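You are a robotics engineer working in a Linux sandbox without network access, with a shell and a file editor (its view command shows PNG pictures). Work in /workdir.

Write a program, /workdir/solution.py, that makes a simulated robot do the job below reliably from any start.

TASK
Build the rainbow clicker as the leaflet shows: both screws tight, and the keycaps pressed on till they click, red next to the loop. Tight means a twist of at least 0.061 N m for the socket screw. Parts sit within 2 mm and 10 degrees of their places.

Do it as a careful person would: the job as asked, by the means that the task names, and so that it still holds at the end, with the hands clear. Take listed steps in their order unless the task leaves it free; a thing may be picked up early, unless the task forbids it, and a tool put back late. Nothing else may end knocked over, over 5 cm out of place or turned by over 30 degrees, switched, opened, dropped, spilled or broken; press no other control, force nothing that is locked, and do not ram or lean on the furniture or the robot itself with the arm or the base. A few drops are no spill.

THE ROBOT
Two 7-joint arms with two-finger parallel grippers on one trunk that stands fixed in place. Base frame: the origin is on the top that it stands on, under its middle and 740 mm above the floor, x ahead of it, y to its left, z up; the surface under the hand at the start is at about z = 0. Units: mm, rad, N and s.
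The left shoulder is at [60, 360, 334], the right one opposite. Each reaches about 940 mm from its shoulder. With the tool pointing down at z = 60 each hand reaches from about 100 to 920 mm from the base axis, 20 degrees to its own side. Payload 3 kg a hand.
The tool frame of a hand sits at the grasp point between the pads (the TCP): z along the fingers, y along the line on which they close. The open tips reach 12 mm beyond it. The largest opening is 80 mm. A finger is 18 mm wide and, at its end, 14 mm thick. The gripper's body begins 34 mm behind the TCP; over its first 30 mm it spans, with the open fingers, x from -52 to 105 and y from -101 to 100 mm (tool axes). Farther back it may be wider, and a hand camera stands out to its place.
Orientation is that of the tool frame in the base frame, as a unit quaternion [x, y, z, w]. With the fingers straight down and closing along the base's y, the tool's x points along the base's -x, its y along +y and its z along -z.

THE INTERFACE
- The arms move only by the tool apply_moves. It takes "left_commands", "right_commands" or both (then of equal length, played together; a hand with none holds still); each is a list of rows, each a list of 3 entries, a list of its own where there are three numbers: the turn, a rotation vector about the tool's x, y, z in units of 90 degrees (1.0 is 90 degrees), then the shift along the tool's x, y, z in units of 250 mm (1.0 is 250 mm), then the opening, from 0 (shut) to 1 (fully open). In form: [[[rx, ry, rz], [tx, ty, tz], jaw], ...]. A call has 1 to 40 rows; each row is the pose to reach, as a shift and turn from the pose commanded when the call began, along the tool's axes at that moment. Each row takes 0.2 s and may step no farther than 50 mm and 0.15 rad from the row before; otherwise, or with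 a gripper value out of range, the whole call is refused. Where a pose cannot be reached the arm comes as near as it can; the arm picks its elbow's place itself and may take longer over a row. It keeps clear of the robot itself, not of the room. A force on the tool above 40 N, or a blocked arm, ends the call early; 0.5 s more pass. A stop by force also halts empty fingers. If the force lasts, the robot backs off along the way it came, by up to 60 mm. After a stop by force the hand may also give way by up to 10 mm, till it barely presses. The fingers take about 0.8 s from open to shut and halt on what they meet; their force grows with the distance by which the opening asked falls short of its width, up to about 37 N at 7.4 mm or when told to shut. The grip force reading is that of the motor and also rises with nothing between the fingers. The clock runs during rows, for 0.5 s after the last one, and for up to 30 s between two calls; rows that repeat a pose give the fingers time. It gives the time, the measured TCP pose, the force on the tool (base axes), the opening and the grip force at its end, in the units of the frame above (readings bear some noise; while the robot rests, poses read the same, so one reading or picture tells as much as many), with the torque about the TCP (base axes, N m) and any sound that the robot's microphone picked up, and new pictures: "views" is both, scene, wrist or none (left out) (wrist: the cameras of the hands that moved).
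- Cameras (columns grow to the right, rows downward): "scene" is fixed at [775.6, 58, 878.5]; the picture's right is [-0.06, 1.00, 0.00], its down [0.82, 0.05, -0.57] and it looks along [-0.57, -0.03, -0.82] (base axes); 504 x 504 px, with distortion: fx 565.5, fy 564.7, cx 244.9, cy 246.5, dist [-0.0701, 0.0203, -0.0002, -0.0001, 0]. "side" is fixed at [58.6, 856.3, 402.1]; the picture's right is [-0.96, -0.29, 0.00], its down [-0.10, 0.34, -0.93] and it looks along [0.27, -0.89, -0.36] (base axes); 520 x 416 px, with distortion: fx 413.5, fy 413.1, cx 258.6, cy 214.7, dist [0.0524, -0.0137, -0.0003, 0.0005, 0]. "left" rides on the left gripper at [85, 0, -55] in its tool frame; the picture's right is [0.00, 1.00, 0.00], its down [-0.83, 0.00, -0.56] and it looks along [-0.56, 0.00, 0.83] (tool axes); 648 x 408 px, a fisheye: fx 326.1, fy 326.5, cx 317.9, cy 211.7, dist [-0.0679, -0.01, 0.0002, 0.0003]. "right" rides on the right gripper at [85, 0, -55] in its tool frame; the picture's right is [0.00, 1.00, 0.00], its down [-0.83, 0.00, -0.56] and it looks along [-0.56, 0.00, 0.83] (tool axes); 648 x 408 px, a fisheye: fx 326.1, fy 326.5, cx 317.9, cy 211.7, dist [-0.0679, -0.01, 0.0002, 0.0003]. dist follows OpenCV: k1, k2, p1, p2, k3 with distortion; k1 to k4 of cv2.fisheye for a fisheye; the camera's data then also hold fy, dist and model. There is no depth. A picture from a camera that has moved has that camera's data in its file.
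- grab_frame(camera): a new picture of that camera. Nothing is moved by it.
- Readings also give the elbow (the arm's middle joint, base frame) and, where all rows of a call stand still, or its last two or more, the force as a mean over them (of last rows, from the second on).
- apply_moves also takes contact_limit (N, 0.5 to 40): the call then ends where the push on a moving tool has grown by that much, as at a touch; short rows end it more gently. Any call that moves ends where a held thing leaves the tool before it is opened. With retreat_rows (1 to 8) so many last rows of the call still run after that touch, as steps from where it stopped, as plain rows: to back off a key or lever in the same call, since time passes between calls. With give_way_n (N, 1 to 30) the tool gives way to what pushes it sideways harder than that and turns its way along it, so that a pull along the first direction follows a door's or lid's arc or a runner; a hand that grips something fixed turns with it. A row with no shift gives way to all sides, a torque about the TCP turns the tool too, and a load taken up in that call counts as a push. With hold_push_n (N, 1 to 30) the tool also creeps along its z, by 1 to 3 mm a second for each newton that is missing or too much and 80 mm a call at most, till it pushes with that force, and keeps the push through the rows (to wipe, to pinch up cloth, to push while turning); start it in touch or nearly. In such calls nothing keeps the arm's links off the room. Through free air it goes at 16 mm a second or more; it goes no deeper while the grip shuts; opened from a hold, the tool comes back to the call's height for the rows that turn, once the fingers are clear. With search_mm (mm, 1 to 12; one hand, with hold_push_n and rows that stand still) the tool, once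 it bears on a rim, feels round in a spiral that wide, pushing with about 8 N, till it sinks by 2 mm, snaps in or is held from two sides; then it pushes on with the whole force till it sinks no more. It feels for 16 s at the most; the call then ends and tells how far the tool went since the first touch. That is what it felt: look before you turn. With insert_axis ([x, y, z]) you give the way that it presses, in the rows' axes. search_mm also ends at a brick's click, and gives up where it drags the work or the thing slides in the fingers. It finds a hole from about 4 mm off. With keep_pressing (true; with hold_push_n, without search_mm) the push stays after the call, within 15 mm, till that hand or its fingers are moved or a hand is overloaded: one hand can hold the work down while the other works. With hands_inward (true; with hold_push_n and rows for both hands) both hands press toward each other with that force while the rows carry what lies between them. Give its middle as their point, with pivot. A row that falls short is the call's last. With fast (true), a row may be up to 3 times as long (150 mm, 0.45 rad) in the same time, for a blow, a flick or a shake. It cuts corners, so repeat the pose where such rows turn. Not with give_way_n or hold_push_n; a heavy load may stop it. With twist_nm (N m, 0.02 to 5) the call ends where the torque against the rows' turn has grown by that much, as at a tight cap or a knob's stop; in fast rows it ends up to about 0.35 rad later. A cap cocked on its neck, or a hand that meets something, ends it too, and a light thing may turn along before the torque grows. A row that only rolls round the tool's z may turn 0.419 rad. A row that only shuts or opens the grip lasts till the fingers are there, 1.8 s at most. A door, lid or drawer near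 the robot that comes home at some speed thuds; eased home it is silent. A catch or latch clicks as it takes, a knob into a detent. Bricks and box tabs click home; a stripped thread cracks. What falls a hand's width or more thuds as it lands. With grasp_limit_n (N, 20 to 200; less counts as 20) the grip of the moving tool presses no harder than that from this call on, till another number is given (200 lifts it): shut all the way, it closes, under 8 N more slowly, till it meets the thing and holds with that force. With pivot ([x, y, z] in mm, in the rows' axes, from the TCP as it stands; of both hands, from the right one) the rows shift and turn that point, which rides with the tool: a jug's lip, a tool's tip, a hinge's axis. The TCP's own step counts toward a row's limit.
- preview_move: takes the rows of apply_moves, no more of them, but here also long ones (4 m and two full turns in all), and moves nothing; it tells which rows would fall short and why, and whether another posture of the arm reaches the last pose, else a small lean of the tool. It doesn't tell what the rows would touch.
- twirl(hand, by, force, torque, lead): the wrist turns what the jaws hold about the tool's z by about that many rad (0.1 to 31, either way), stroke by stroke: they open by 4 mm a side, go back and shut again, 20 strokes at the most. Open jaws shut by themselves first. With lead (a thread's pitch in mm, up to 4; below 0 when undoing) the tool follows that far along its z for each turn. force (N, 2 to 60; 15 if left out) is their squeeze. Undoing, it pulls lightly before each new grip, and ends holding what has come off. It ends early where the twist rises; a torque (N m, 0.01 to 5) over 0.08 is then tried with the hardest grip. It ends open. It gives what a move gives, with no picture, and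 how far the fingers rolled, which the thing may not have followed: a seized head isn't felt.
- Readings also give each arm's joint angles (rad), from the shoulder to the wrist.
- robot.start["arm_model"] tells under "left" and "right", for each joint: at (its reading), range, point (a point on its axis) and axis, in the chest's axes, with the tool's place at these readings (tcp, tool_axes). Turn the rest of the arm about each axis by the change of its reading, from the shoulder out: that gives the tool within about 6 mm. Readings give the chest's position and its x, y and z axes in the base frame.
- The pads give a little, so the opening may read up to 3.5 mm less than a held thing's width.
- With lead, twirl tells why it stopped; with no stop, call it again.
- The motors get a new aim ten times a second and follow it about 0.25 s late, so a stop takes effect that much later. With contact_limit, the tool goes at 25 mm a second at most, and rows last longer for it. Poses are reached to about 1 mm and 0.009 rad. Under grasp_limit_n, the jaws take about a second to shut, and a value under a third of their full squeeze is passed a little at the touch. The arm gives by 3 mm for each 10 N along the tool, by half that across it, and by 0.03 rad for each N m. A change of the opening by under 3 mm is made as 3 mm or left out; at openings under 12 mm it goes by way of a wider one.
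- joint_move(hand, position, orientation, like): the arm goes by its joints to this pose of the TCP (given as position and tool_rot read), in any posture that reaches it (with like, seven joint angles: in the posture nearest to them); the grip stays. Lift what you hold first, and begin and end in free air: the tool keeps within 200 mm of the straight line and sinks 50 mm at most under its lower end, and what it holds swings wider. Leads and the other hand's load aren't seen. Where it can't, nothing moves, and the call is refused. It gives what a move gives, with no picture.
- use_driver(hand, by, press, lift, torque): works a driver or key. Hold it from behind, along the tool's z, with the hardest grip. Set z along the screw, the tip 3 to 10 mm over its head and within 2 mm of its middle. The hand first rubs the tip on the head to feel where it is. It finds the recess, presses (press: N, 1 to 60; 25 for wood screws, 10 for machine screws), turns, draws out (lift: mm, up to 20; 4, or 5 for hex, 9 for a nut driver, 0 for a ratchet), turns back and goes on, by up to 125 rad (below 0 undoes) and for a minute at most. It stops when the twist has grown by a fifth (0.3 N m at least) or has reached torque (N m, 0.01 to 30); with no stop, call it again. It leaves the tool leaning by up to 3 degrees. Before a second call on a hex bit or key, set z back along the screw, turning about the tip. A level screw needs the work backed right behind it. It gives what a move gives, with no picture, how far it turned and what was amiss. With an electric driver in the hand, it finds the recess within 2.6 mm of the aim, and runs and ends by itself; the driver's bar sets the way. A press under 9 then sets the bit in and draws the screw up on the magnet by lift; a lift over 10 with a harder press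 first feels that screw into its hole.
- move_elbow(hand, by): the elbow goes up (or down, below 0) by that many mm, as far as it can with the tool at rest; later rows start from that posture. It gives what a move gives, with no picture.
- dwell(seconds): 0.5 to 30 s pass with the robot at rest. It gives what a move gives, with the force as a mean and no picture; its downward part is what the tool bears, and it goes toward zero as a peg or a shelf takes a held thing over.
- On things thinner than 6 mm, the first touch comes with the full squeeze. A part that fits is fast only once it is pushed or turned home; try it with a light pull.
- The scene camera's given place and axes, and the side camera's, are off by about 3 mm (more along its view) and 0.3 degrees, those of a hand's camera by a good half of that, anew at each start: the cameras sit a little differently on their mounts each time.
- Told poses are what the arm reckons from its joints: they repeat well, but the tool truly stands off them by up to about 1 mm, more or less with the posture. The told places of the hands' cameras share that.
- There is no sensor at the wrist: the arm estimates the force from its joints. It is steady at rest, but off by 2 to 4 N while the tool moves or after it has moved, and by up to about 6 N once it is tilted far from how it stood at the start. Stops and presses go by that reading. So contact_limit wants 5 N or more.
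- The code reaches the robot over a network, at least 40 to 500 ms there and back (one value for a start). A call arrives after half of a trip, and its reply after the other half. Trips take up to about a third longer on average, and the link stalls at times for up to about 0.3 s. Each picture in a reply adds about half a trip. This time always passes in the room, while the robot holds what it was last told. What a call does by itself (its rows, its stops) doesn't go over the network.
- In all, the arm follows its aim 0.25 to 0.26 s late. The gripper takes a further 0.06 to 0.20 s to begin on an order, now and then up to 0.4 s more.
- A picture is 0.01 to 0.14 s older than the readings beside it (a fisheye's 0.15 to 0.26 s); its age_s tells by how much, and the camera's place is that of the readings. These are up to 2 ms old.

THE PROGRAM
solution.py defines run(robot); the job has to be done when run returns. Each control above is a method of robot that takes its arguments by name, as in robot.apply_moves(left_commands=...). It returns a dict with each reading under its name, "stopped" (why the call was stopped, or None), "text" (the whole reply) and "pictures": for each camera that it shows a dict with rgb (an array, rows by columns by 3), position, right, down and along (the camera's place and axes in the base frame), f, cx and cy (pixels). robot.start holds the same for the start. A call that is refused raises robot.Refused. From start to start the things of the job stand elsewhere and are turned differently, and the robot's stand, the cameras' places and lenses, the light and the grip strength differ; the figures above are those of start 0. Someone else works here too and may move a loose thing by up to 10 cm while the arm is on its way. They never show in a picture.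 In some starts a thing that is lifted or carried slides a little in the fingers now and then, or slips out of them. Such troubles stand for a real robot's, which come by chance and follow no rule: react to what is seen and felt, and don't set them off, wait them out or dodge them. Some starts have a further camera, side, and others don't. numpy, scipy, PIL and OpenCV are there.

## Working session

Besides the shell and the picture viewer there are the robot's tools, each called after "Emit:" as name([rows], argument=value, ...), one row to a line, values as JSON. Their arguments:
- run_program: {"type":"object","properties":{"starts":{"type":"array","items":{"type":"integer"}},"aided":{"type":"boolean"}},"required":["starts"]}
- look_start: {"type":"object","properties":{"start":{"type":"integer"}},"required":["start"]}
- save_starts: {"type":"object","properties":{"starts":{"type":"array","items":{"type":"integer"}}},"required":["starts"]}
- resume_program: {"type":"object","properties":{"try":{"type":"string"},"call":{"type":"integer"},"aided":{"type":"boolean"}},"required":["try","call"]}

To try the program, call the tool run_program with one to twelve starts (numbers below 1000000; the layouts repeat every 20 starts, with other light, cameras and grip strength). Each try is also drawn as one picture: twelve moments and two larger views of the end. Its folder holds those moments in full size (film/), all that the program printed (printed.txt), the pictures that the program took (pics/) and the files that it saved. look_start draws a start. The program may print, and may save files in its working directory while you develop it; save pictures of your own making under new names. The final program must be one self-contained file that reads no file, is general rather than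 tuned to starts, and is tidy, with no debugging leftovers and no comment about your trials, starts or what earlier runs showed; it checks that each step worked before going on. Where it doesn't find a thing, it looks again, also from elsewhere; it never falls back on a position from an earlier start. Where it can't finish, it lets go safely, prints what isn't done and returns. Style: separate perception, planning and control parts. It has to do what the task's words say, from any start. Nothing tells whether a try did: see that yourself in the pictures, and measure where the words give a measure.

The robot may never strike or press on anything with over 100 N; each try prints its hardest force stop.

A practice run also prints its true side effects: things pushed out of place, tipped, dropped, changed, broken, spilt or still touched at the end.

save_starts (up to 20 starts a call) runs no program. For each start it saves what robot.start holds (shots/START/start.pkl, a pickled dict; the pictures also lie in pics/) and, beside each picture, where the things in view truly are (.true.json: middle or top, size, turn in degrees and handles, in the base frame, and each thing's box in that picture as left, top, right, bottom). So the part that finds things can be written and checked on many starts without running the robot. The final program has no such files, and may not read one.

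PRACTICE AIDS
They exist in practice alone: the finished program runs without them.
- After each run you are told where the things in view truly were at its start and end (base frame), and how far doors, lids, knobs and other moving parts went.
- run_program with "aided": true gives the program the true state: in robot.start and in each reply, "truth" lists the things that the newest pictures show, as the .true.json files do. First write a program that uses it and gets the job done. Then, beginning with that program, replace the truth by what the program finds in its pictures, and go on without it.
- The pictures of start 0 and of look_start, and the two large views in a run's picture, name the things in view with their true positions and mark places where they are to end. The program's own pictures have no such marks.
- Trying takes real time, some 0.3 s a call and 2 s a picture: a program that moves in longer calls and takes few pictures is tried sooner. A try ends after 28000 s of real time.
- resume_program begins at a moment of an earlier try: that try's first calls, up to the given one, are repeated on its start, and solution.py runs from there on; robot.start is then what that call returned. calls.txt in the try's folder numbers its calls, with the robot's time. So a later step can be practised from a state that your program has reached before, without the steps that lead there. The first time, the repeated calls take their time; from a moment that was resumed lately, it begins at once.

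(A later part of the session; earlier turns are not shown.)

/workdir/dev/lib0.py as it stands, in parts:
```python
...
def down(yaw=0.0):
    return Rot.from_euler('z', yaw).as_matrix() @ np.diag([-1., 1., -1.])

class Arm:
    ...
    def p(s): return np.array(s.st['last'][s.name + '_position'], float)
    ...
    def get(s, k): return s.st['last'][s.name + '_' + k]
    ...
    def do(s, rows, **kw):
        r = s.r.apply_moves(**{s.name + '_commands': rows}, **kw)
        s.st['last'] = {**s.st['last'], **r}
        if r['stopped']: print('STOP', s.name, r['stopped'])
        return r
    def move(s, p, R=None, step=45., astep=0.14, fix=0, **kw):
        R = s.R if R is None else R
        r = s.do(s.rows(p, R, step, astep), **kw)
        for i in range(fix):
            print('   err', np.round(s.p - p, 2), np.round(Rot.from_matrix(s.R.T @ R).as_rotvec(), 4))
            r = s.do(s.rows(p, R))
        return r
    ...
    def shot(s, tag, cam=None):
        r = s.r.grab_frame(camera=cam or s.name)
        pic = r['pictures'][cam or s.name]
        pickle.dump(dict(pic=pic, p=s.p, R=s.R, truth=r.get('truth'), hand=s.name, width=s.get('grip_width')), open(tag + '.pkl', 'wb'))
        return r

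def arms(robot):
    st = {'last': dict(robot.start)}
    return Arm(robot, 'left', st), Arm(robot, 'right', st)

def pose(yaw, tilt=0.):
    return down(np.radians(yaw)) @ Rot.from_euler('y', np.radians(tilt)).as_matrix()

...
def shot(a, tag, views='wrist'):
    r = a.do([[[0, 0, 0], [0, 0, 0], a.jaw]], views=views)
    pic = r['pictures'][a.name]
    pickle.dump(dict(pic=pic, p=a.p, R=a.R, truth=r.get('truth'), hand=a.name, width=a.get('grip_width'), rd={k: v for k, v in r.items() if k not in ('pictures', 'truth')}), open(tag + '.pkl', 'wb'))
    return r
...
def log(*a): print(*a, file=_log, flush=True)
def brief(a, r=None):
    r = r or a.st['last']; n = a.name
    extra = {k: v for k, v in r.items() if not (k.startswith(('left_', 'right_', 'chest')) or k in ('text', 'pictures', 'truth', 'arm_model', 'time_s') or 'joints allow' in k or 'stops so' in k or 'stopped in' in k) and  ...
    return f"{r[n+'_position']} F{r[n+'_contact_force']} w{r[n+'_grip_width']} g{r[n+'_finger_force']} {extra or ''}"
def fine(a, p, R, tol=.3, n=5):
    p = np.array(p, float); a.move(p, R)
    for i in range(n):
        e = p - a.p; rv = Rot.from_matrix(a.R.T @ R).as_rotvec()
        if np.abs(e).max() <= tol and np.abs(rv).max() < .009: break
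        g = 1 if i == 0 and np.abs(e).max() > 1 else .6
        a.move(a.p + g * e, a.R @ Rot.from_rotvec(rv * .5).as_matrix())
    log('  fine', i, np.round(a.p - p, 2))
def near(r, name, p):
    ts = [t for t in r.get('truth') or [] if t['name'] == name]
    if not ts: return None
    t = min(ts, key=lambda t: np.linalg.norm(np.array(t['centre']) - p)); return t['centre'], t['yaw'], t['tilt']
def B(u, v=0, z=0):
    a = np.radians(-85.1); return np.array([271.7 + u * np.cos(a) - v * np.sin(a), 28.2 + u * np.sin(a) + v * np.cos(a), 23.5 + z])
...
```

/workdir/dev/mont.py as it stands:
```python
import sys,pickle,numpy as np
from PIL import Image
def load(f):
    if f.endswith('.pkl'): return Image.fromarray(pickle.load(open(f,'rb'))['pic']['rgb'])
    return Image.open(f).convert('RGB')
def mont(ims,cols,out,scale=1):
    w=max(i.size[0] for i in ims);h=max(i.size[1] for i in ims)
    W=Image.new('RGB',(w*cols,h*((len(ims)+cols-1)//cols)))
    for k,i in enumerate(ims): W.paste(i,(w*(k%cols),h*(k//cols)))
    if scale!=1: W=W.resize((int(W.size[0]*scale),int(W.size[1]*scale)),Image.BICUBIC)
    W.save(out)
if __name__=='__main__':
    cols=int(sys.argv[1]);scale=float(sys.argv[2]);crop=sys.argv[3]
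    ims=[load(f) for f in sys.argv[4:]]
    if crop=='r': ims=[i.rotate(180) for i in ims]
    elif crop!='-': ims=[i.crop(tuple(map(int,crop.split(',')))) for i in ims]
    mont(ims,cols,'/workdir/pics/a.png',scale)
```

View /workdir/pics/a.png

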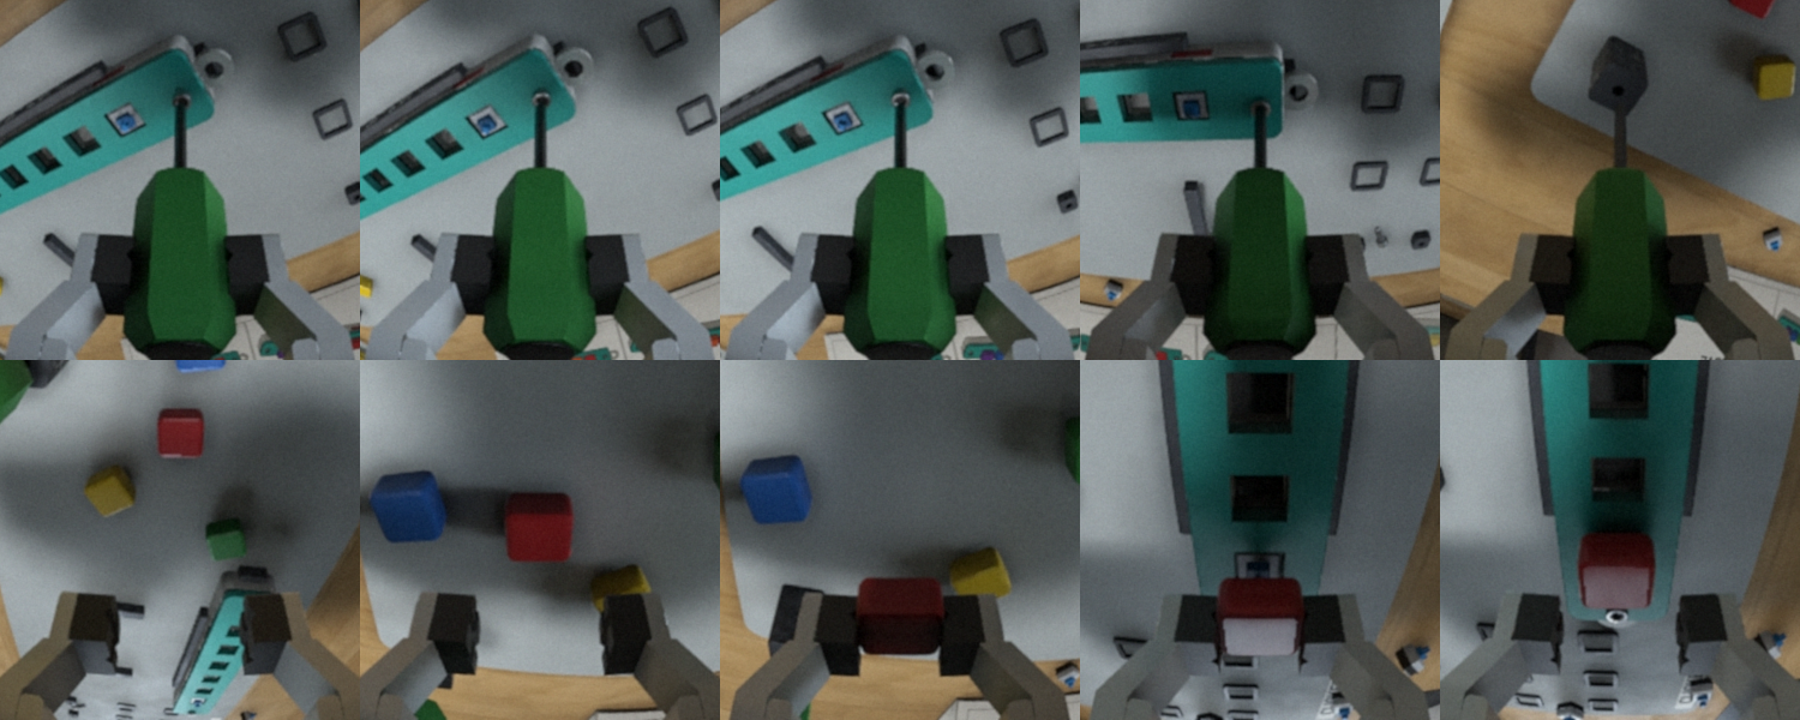

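```bash
cd /workdir
cat dev/lib0.py > solution.py; cat >> solution.py <<'E'

def run(robot):
    L, R = arms(robot); R.jaw=0; t0=time.time()
    H=B(-94,0); H[:2]=[264.2,120.9]
    R.move(R.p+6*Z); R.move([*H[:2],131],pose(35)); 
    def roll(a,dz=0,step=.41,**kw):
        n=int(np.ceil(abs(a)/step)); return R.do([[[0,0,a*i/n/(np.pi/2)],[0,0,dz/250],0] for i in range(1,n+1)],**kw)
    roll(-np.pi*.999); log(brief(R),R.get('joint angles'))
    z=128
    for i in range(10):
        fine(R,[*H[:2],z],pose(215),.35,3)
        r=R.do([[[0,0,0],[0,0,0],0]]*4,hold_push_n=6); log('push',brief(R,r),r['right_torque'])
        r=roll(np.pi*4/3,hold_push_n=6,twist_nm=.15); log('turn',brief(R,r),r['right_torque'],r['right_joint angles'],r['time_s'])
        stop=r['stopped']
        r=R.shot('q%d'%i); log(near(r,'hex screwdriver',R.p),near(r,'socket screw',B(-94)),time.time()-t0)
        if stop: break
        z=R.p[2]+5
        R.do([[[0,0,0],[0,0,-7/250],0]]); roll(-np.pi*4/3)
    for i in range(25):
        r=roll(.06); log(brief(R,r),r['right_torque'],r['right_joint angles'][6])
        if r.get('heard'): break
    r=R.shot('r0'); log(near(r,'hex screwdriver',R.p),near(r,'socket screw',B(-94)),time.time()-t0)
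E
```

```text
(no output)
```

Emit:
resume_program(try="009_start0", call=231, aided=true)

```text
start 0: the program ran to its end; ended at 383 s after 35 calls; force stops 0; side effects: clicker driver is still touched; picture: runs/011_start0/film.png
truly, at the start (base frame, mm): key switch middle [167.0, 190.0, 7.0], turned 40.0 degrees; key switch middle [200.0, 234.0, 17.0], turned 102.0 degrees; key switch middle [284.0, 280.0, 17.0], turned -49.0 degrees; key switch middle [480.0, 0.0, 9.0], turned -30.0 degrees; key switch middle [438.0, 57.0, 17.0], turned -90.0 degrees; key switch middle [205.0, 395.0, 9.0], turned 9.0 degrees; top plate middle [362.0, 36.0, 20.0], turned -85.0 degrees; keycap middle [354.0, -165.0, 14.0], turned -75.0 degrees; keycap middle [164.0, -239.0, 6.0], turned 135.0 degrees; keycap middle [382.0, -122.0, 14.0], turned 134.0 degrees; keycap middle [310.0, -105.0, 14.0], turned 29.0 degrees; keycap middle [358.0, -210.0, 14.0], turned -68.0 degrees; keycap middle [224.0, -198.0, 12.0], turned -34.0 degrees; socket screw middle [378.0, 210.0, 11.0], turned -95.0 degrees; socket screw middle [403.0, 140.0, 11.0], turned -94.0 degrees; hex screwdriver middle [427.0, -194.0, 60.0], turned -85.0 degrees
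truly, at the end (base frame, mm): key switch middle [167.0, 190.0, 7.0], turned 40.0 degrees; key switch middle [200.0, 233.0, 17.0], turned 102.0 degrees; key switch middle [285.0, 280.0, 17.0], turned -49.0 degrees; key switch middle [480.0, 0.0, 9.0], turned -30.0 degrees; key switch middle [266.0, 92.0, 28.0], turned -175.0 degrees; key switch middle [205.0, 395.0, 9.0], turned 9.0 degrees; top plate middle [272.0, 27.0, 28.0], turned -85.0 degrees; keycap middle [354.0, -166.0, 14.0], turned -75.0 degrees; keycap middle [164.0, -239.0, 6.0], turned 135.0 degrees; keycap middle [382.0, -122.0, 14.0], turned 134.0 degrees; keycap middle [310.0, -105.0, 14.0], turned 29.0 degrees; keycap middle [358.0, -211.0, 14.0], turned -68.0 degrees; keycap middle [223.0, -199.0, 11.0], turned -34.0 degrees; socket screw middle [378.0, 210.0, 11.0], turned -95.0 degrees; socket screw middle [264.0, 121.0, 31.0], turned 71.0 degrees; hex screwdriver middle [264.0, 121.0, 91.0], turned -8.0 degrees
STOP right stopped in row 2 (right hand): the torque grew by the amount asked; the commanded pose is now the measured one
```

```bash
cd /workdir; d=$(ls -d runs/* | tail -1); echo $d; tail -1 $d/calls.txt; cat $d/log.txt
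```

```text
runs/011_start0
266 382.6 s apply_moves
[263.7, 120.8, 131.2] F[-0.6, 0.6, 0.6] w23.5 g37.0  [0.237, 0.421, 0.902, 2.299, -0.552, 0.644, -2.185]
  fine 2 [-0.1 -0.1 -0.3]
push [263.8, 120.5, 123.9] F[1.7, 1.9, 1.7] w23.5 g37.4  [-0.19, 0.2, -0.09]
turn [264.0, 120.8, 123.1] F[0.8, -0.9, 0.6] w23.5 g37.0 {'stopped': 'stopped in row 2 (right hand): the torque grew by the amount asked; the commanded pose is now the measured one'} [0.08, 0.03, -0.03] [0.304, 0.419, 0.833, 2.297, -0.529, 0.623, -1.923] 355.9
([264.0, 121.0, 91.0], 78.0, 0) ([264.0, 121.0, 31.0], 71.0, 0) 15.7528555393219
[263.5, 121.1, 123.9] F[0.0, 1.0, 0.2] w23.5 g37.0  [-0.1, -0.03, 0.01] -1.873
[263.5, 121.1, 123.4] F[-0.3, 1.6, 0.8] w23.5 g37.2  [-0.17, 0.01, -0.06] -1.817
[263.8, 120.7, 123.0] F[0.0, 1.1, 0.5] w23.5 g37.4  [-0.07, 0.01, -0.07] -1.761
[263.6, 120.7, 123.3] F[0.0, 1.0, -0.7] w23.5 g36.5  [-0.04, 0.03, -0.06] -1.71
[264.0, 120.9, 123.5] F[0.5, -0.5, 0.4] w23.5 g37.2  [0.08, -0.02, -0.04] -1.658
[264.3, 120.7, 123.1] F[1.0, -0.5, 0.3] w23.5 g37.1  [0.06, 0.07, -0.09] -1.599
[264.0, 120.8, 123.0] F[0.4, 1.0, 1.0] w23.5 g37.2  [-0.16, 0.08, -0.14] -1.553
[263.9, 120.8, 123.1] F[1.4, 0.1, 0.6] w23.5 g36.8  [-0.08, 0.06, -0.11] -1.494
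[264.0, 120.7, 122.8] F[0.3, -0.1, 1.7] w23.5 g36.8  [-0.08, 0.07, -0.15] -1.438
[263.7, 120.6, 123.8] F[0.6, 0.4, 1.6] w23.5 g37.0  [-0.03, 0.13, -0.07] -1.382
[263.8, 120.6, 123.5] F[0.8, 0.9, -0.4] w23.5 g37.1  [-0.09, 0.03, -0.05] -1.332
[264.1, 120.6, 123.0] F[0.2, 0.0, 0.0] w23.5 g36.8  [-0.03, 0.1, -0.12] -1.276
[264.0, 120.5, 123.3] F[1.5, 1.3, -1.3] w23.5 g36.8  [-0.18, 0.24, -0.14] -1.223
[263.9, 120.6, 122.9] F[0.4, 0.4, 0.7] w23.5 g37.2  [-0.02, 0.14, -0.07] -1.171
[264.0, 120.5, 123.5] F[-0.5, -0.4, -0.3] w23.5 g37.0  [0.08, -0.02, 0.01] -1.119
[263.9, 120.5, 123.0] F[0.3, 0.3, 0.7] w23.5 g37.1  [-0.11, 0.12, 0.01] -1.059
[263.9, 120.5, 122.8] F[1.0, 0.8, 1.7] w23.5 g37.0  [-0.08, 0.08, 0.01] -1.002
[263.7, 121.6, 123.9] F[-0.2, 1.0, 0.1] w23.5 g37.2  [-0.14, -0.07, -0.14] -0.946
[263.6, 121.4, 123.5] F[0.5, -0.5, 0.8] w23.5 g36.8  [0.0, 0.07, -0.15] -0.899
[263.8, 121.5, 123.3] F[1.4, 0.3, 0.5] w23.5 g37.0  [-0.12, 0.14, -0.14] -0.841
[263.9, 121.4, 123.0] F[-0.2, -0.5, 0.2] w23.5 g37.0  [0.0, -0.01, -0.12] -0.785
[263.9, 121.2, 123.2] F[0.7, -0.8, 0.0] w23.5 g36.8  [0.03, 0.1, -0.18] -0.733
[263.9, 121.2, 123.6] F[1.4, 0.1, 1.1] w23.5 g37.4  [-0.06, 0.12, -0.14] -0.674
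[263.9, 121.3, 123.1] F[0.2, 0.1, -0.5] w23.5 g36.7  [-0.14, -0.01, -0.1] -0.616
[263.9, 121.3, 123.8] F[0.5, 0.5, 1.8] w23.5 g36.3  [-0.15, -0.08, -0.05] -0.567
([264.0, 121.0, 91.0], -8.0, 0) ([264.0, 121.0, 31.0], 71.0, 0) 46.663867235183716
```

```bash
cd /workdir; cat dev/lib0.py > solution.py; cat >> solution.py <<'E'

def run(robot):
    L, R = arms(robot); R.jaw=0; t0=time.time()
    H=B(-94,0); H[:2]=[264.2,120.9]
    R.move(R.p+6*Z); R.move([*H[:2],131],pose(35)); 
    def roll(a,dz=0,step=.41,**kw):
        n=int(np.ceil(abs(a)/step)); return R.do([[[0,0,a*i/n/(np.pi/2)],[0,0,dz/250],0] for i in range(1,n+1)],**kw)
    roll(-np.pi*.999); log(brief(R),R.get('joint angles'))
    z=126
    for i in range(6):
        fine(R,[*H[:2],z],pose(215),.45,2)
        r=R.do([[[0,0,0],[0,0,d/250],0] for d in (3,5,7)]); log('push',brief(R,r),r['right_torque'])
        r=roll(np.pi*4/3); log('turn',brief(R,r),r['right_torque'],r['time_s'])
        r=R.shot('q%d'%i); t=near(r,'socket screw',B(-94)); log(near(r,'hex screwdriver',R.p),t,time.time()-t0)
        z=R.p[2]+5
        R.do([[[0,0,0],[0,0,-7/250],0]]*2); roll(-np.pi*4/3)
    fine(R,[*H[:2],z],pose(215),.45,2)
    r=R.do([[[0,0,0],[0,0,d/250],0] for d in (3,5,7)]); log('push',brief(R,r),r['right_torque'])
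    for i in range(30):
        r=roll(.14); log(brief(R,r),r['right_torque'][2],round(np.degrees(np.arctan2(-R.R[1,0],-R.R[0,0]))))
        if i%5==4: r2=R.shot('r0'); log(near(r2,'hex screwdriver',R.p),near(r2,'socket screw',B(-94)))
        if r.get('heard'): break
    r=R.shot('r0'); log(near(r,'hex screwdriver',R.p),near(r,'socket screw',B(-94)),time.time()-t0)
E
```

```text
(no output)
```

Emit:
resume_program(try="009_start0", call=231, aided=true)

```text
start 0: the program ran to its end; ended at 467 s after 92 calls; force stops 0; side effects: clicker driver is still touched; picture: runs/012_start0/film.png
truly, at the start (base frame, mm): key switch middle [167.0, 190.0, 7.0], turned 40.0 degrees; key switch middle [200.0, 234.0, 17.0], turned 102.0 degrees; key switch middle [284.0, 280.0, 17.0], turned -49.0 degrees; key switch middle [480.0, 0.0, 9.0], turned -30.0 degrees; key switch middle [438.0, 57.0, 17.0], turned -90.0 degrees; key switch middle [205.0, 395.0, 9.0], turned 9.0 degrees; top plate middle [362.0, 36.0, 20.0], turned -85.0 degrees; keycap middle [354.0, -165.0, 14.0], turned -75.0 degrees; keycap middle [164.0, -239.0, 6.0], turned 135.0 degrees; keycap middle [382.0, -122.0, 14.0], turned 134.0 degrees; keycap middle [310.0, -105.0, 14.0], turned 29.0 degrees; keycap middle [358.0, -210.0, 14.0], turned -68.0 degrees; keycap middle [224.0, -198.0, 12.0], turned -34.0 degrees; socket screw middle [378.0, 210.0, 11.0], turned -95.0 degrees; socket screw middle [403.0, 140.0, 11.0], turned -94.0 degrees; hex screwdriver middle [427.0, -194.0, 60.0], turned -85.0 degrees
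truly, at the end (base frame, mm): key switch middle [167.0, 190.0, 7.0], turned 40.0 degrees; key switch middle [200.0, 234.0, 17.0], turned 102.0 degrees; key switch middle [285.0, 280.0, 17.0], turned -49.0 degrees; key switch middle [480.0, 0.0, 9.0], turned -30.0 degrees; key switch middle [267.0, 93.0, 28.0], turned -176.0 degrees; key switch middle [205.0, 395.0, 9.0], turned 9.0 degrees; top plate middle [271.0, 28.0, 28.0], turned -86.0 degrees; keycap middle [354.0, -166.0, 14.0], turned -75.0 degrees; keycap middle [164.0, -239.0, 6.0], turned 135.0 degrees; keycap middle [382.0, -122.0, 14.0], turned 134.0 degrees; keycap middle [310.0, -105.0, 14.0], turned 29.0 degrees; keycap middle [358.0, -210.0, 14.0], turned -68.0 degrees; keycap middle [223.0, -198.0, 11.0], turned -34.0 degrees; socket screw middle [378.0, 210.0, 11.0], turned -95.0 degrees; socket screw middle [265.0, 122.0, 28.0], turned -43.0 degrees; hex screwdriver middle [264.0, 122.0, 85.0], turned -144.0 degrees
```

```bash
cd /workdir; d=$(ls -d runs/* | tail -1); echo $d; tail -1 $d/calls.txt; cat $d/log.txt | sed 's/w23.5 g3[0-9.]*//'
```

```text
runs/012_start0
323 466.6 s apply_moves
[263.7, 120.8, 131.2] F[-0.6, 0.6, 0.6]   [0.237, 0.421, 0.902, 2.299, -0.552, 0.644, -2.185]
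  fine 1 [ 0.2  0.  -0.1]
push [264.5, 121.4, 123.8] F[0.6, -3.4, 14.5]   [-0.33, 0.19, -0.07]
turn [264.7, 120.1, 120.1] F[0.2, -1.4, 4.3]   [-0.29, 0.1, -0.09] 357.5
([264.0, 121.0, 88.0], -145.0, 0) ([264.0, 122.0, 30.0], -108.0, 0) 20.42663812637329
  fine 1 [-0.4 -0.9  0.2]
push [264.3, 120.6, 120.5] F[-1.2, 0.2, 7.8]   [-0.27, 0.17, -0.05]
turn [264.5, 120.2, 119.6] F[1.4, 0.6, 3.1]   [-0.2, 0.04, -0.04] 370.1
([264.0, 121.0, 88.0], -145.0, 0) ([264.0, 121.0, 30.0], 13.0, 0) 40.92917251586914
  fine 1 [-0.3 -0.3  0.4]
push [263.9, 121.9, 120.1] F[-0.4, -0.3, 8.2]   [-0.1, 0.08, -0.08]
turn [264.3, 120.9, 118.9] F[0.7, 0.7, 2.9]   [-0.06, -0.02, -0.14] 382.6
([264.0, 122.0, 87.0], -145.0, 1) ([265.0, 122.0, 29.0], 133.0, 0) 63.283607721328735
  fine 1 [ 0.1 -0.7 -0.2]
push [264.8, 120.9, 122.3] F[-0.3, -3.7, 15.6]   [-0.29, 0.12, -0.09]
turn [264.0, 120.8, 118.5] F[-0.3, 1.6, 4.8]   [-0.03, 0.01, -0.11] 395.1
([264.0, 122.0, 87.0], -145.0, 0) ([264.0, 122.0, 29.0], -51.0, 0) 87.15746593475342
  fine 1 [-0.2  0.  -0.2]
push [264.5, 121.6, 118.7] F[-0.7, -1.8, 6.2]   [-0.1, 0.09, -0.04]
turn [264.9, 120.9, 118.0] F[0.6, 1.5, 4.5]   [-0.19, -0.04, -0.11] 407.7
([264.0, 122.0, 86.0], -145.0, 0) ([265.0, 122.0, 28.0], 73.0, 0) 109.9049174785614
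  fine 1 [-0.1  0.9 -0.2]
push [264.0, 121.9, 118.3] F[0.8, -1.9, 6.0]   [-0.05, 0.09, -0.04]
turn [265.1, 121.5, 117.3] F[2.4, -0.3, 4.1]   [-0.03, 0.21, -0.07] 420.5
([264.0, 122.0, 86.0], -145.0, 0) ([265.0, 122.0, 28.0], -167.0, 0) 130.9673728942871
  fine 1 [ 0.8 -0.5  0. ]
push [264.8, 121.7, 120.6] F[-0.5, -1.8, 13.5]   [-0.57, 0.0, -0.15]
[264.6, 122.1, 117.7] F[-0.4, 0.6, 5.2]   -0.08 -153
[264.9, 121.6, 117.7] F[-1.5, -0.3, 7.4]   -0.08 -161
[265.0, 121.2, 117.4] F[-0.7, 0.4, 5.5]   -0.08 -169
[265.1, 121.7, 117.5] F[-0.7, 0.5, 6.6]   -0.06 -177
[264.5, 121.1, 117.4] F[0.7, 0.7, 4.4]   0.03 175
([265.0, 122.0, 86.0], 55.0, 0) ([265.0, 122.0, 28.0], 152.0, 0)
[265.2, 122.1, 117.3] F[-0.1, -1.4, 6.4]   -0.11 167
[264.8, 121.7, 117.2] F[-0.1, -0.3, 6.2]   -0.09 159
[264.7, 121.8, 117.2] F[1.5, -0.4, 5.0]   -0.08 151
[264.6, 121.6, 117.2] F[-0.3, 1.0, 6.0]   -0.02 143
[265.0, 121.9, 117.1] F[-1.2, -1.5, 6.2]   -0.13 135
([265.0, 122.0, 85.0], 15.0, 0) ([265.0, 122.0, 28.0], 113.0, 0)
[264.7, 121.3, 117.1] F[0.4, -0.5, 4.4]   -0.06 127
[265.1, 121.5, 117.1] F[0.1, 0.9, 5.4]   -0.15 119
[265.1, 121.9, 117.2] F[0.8, -0.9, 6.0]   -0.02 111
[265.4, 121.7, 117.2] F[-1.4, -0.1, 5.9]   -0.04 103
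[265.1, 121.8, 117.1] F[1.5, -0.8, 6.2]   -0.09 95
([265.0, 122.0, 85.0], -25.0, 0) ([265.0, 122.0, 27.0], 73.0, 0)
[264.9, 121.5, 117.1] F[1.7, -0.6, 6.0]   -0.03 87
[265.1, 121.8, 117.1] F[-0.4, -0.6, 6.6]   0.06 79
[265.1, 121.4, 117.1] F[-0.9, 1.0, 5.0]   -0.05 71
[264.4, 121.8, 117.2] F[0.7, -0.5, 6.5]   0.04 63
[264.9, 121.6, 117.2] F[0.9, -0.2, 5.4]   0.06 55
([265.0, 122.0, 85.0], -65.0, 0) ([265.0, 122.0, 27.0], 34.0, 0)
[264.6, 121.8, 117.1] F[3.2, -1.3, 5.2]   0.13 47
[264.4, 121.4, 117.2] F[1.0, 0.6, 5.7]   0.19 39
[265.2, 121.5, 117.0] F[1.4, 1.1, 6.2]   0.2 31
[264.8, 121.1, 117.1] F[1.1, 0.1, 4.6]   0.3 23
[265.3, 121.6, 117.0] F[1.3, 0.3, 6.4]   0.25 16
([265.0, 122.0, 85.0], -104.0, 0) ([265.0, 122.0, 27.0], -4.0, 0)
[264.9, 121.3, 117.1] F[0.6, 1.4, 5.4]   0.36 7
[264.9, 121.3, 117.1] F[2.3, 1.2, 4.8]   0.44 0
[264.9, 121.2, 117.1] F[1.0, 1.4, 4.3]   0.46 -8
[265.2, 121.1, 117.1] F[0.2, 1.9, 4.8]   0.61 -16
[264.3, 121.3, 117.2] F[2.7, 1.4, 5.2]   0.69 -24
([264.0, 122.0, 85.0], -144.0, 1) ([265.0, 122.0, 28.0], -43.0, 1)
([264.0, 122.0, 85.0], -144.0, 1) ([265.0, 122.0, 28.0], -43.0, 1) 238.72476315498352
```

```bash
cd /workdir
cat dev/lib0.py > solution.py; cat >> solution.py <<'E'

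def run(robot):
    L, R = arms(robot)
    for A,m in ((R,-1),(L,1)):
        A.move([*A.p[:2],345],down()); A.move([380,450*m,345],down())
    k=0
    for A,m in ((L,1),(R,-1)):
        for x,y,z,t in [(310,370,370,34),(270,170,370,48),(330,110,350,25)]:
            Rr=pose(0,t); A.move(np.array([x,y*m,z])-Rr@[85,0,-55],Rr); A.shot('sv%d'%k); k+=1; log(A.p,A.get('joint angles'))
        if m>0: A.move([380,450*m,345],down())
E
```

```text
(no output)
```

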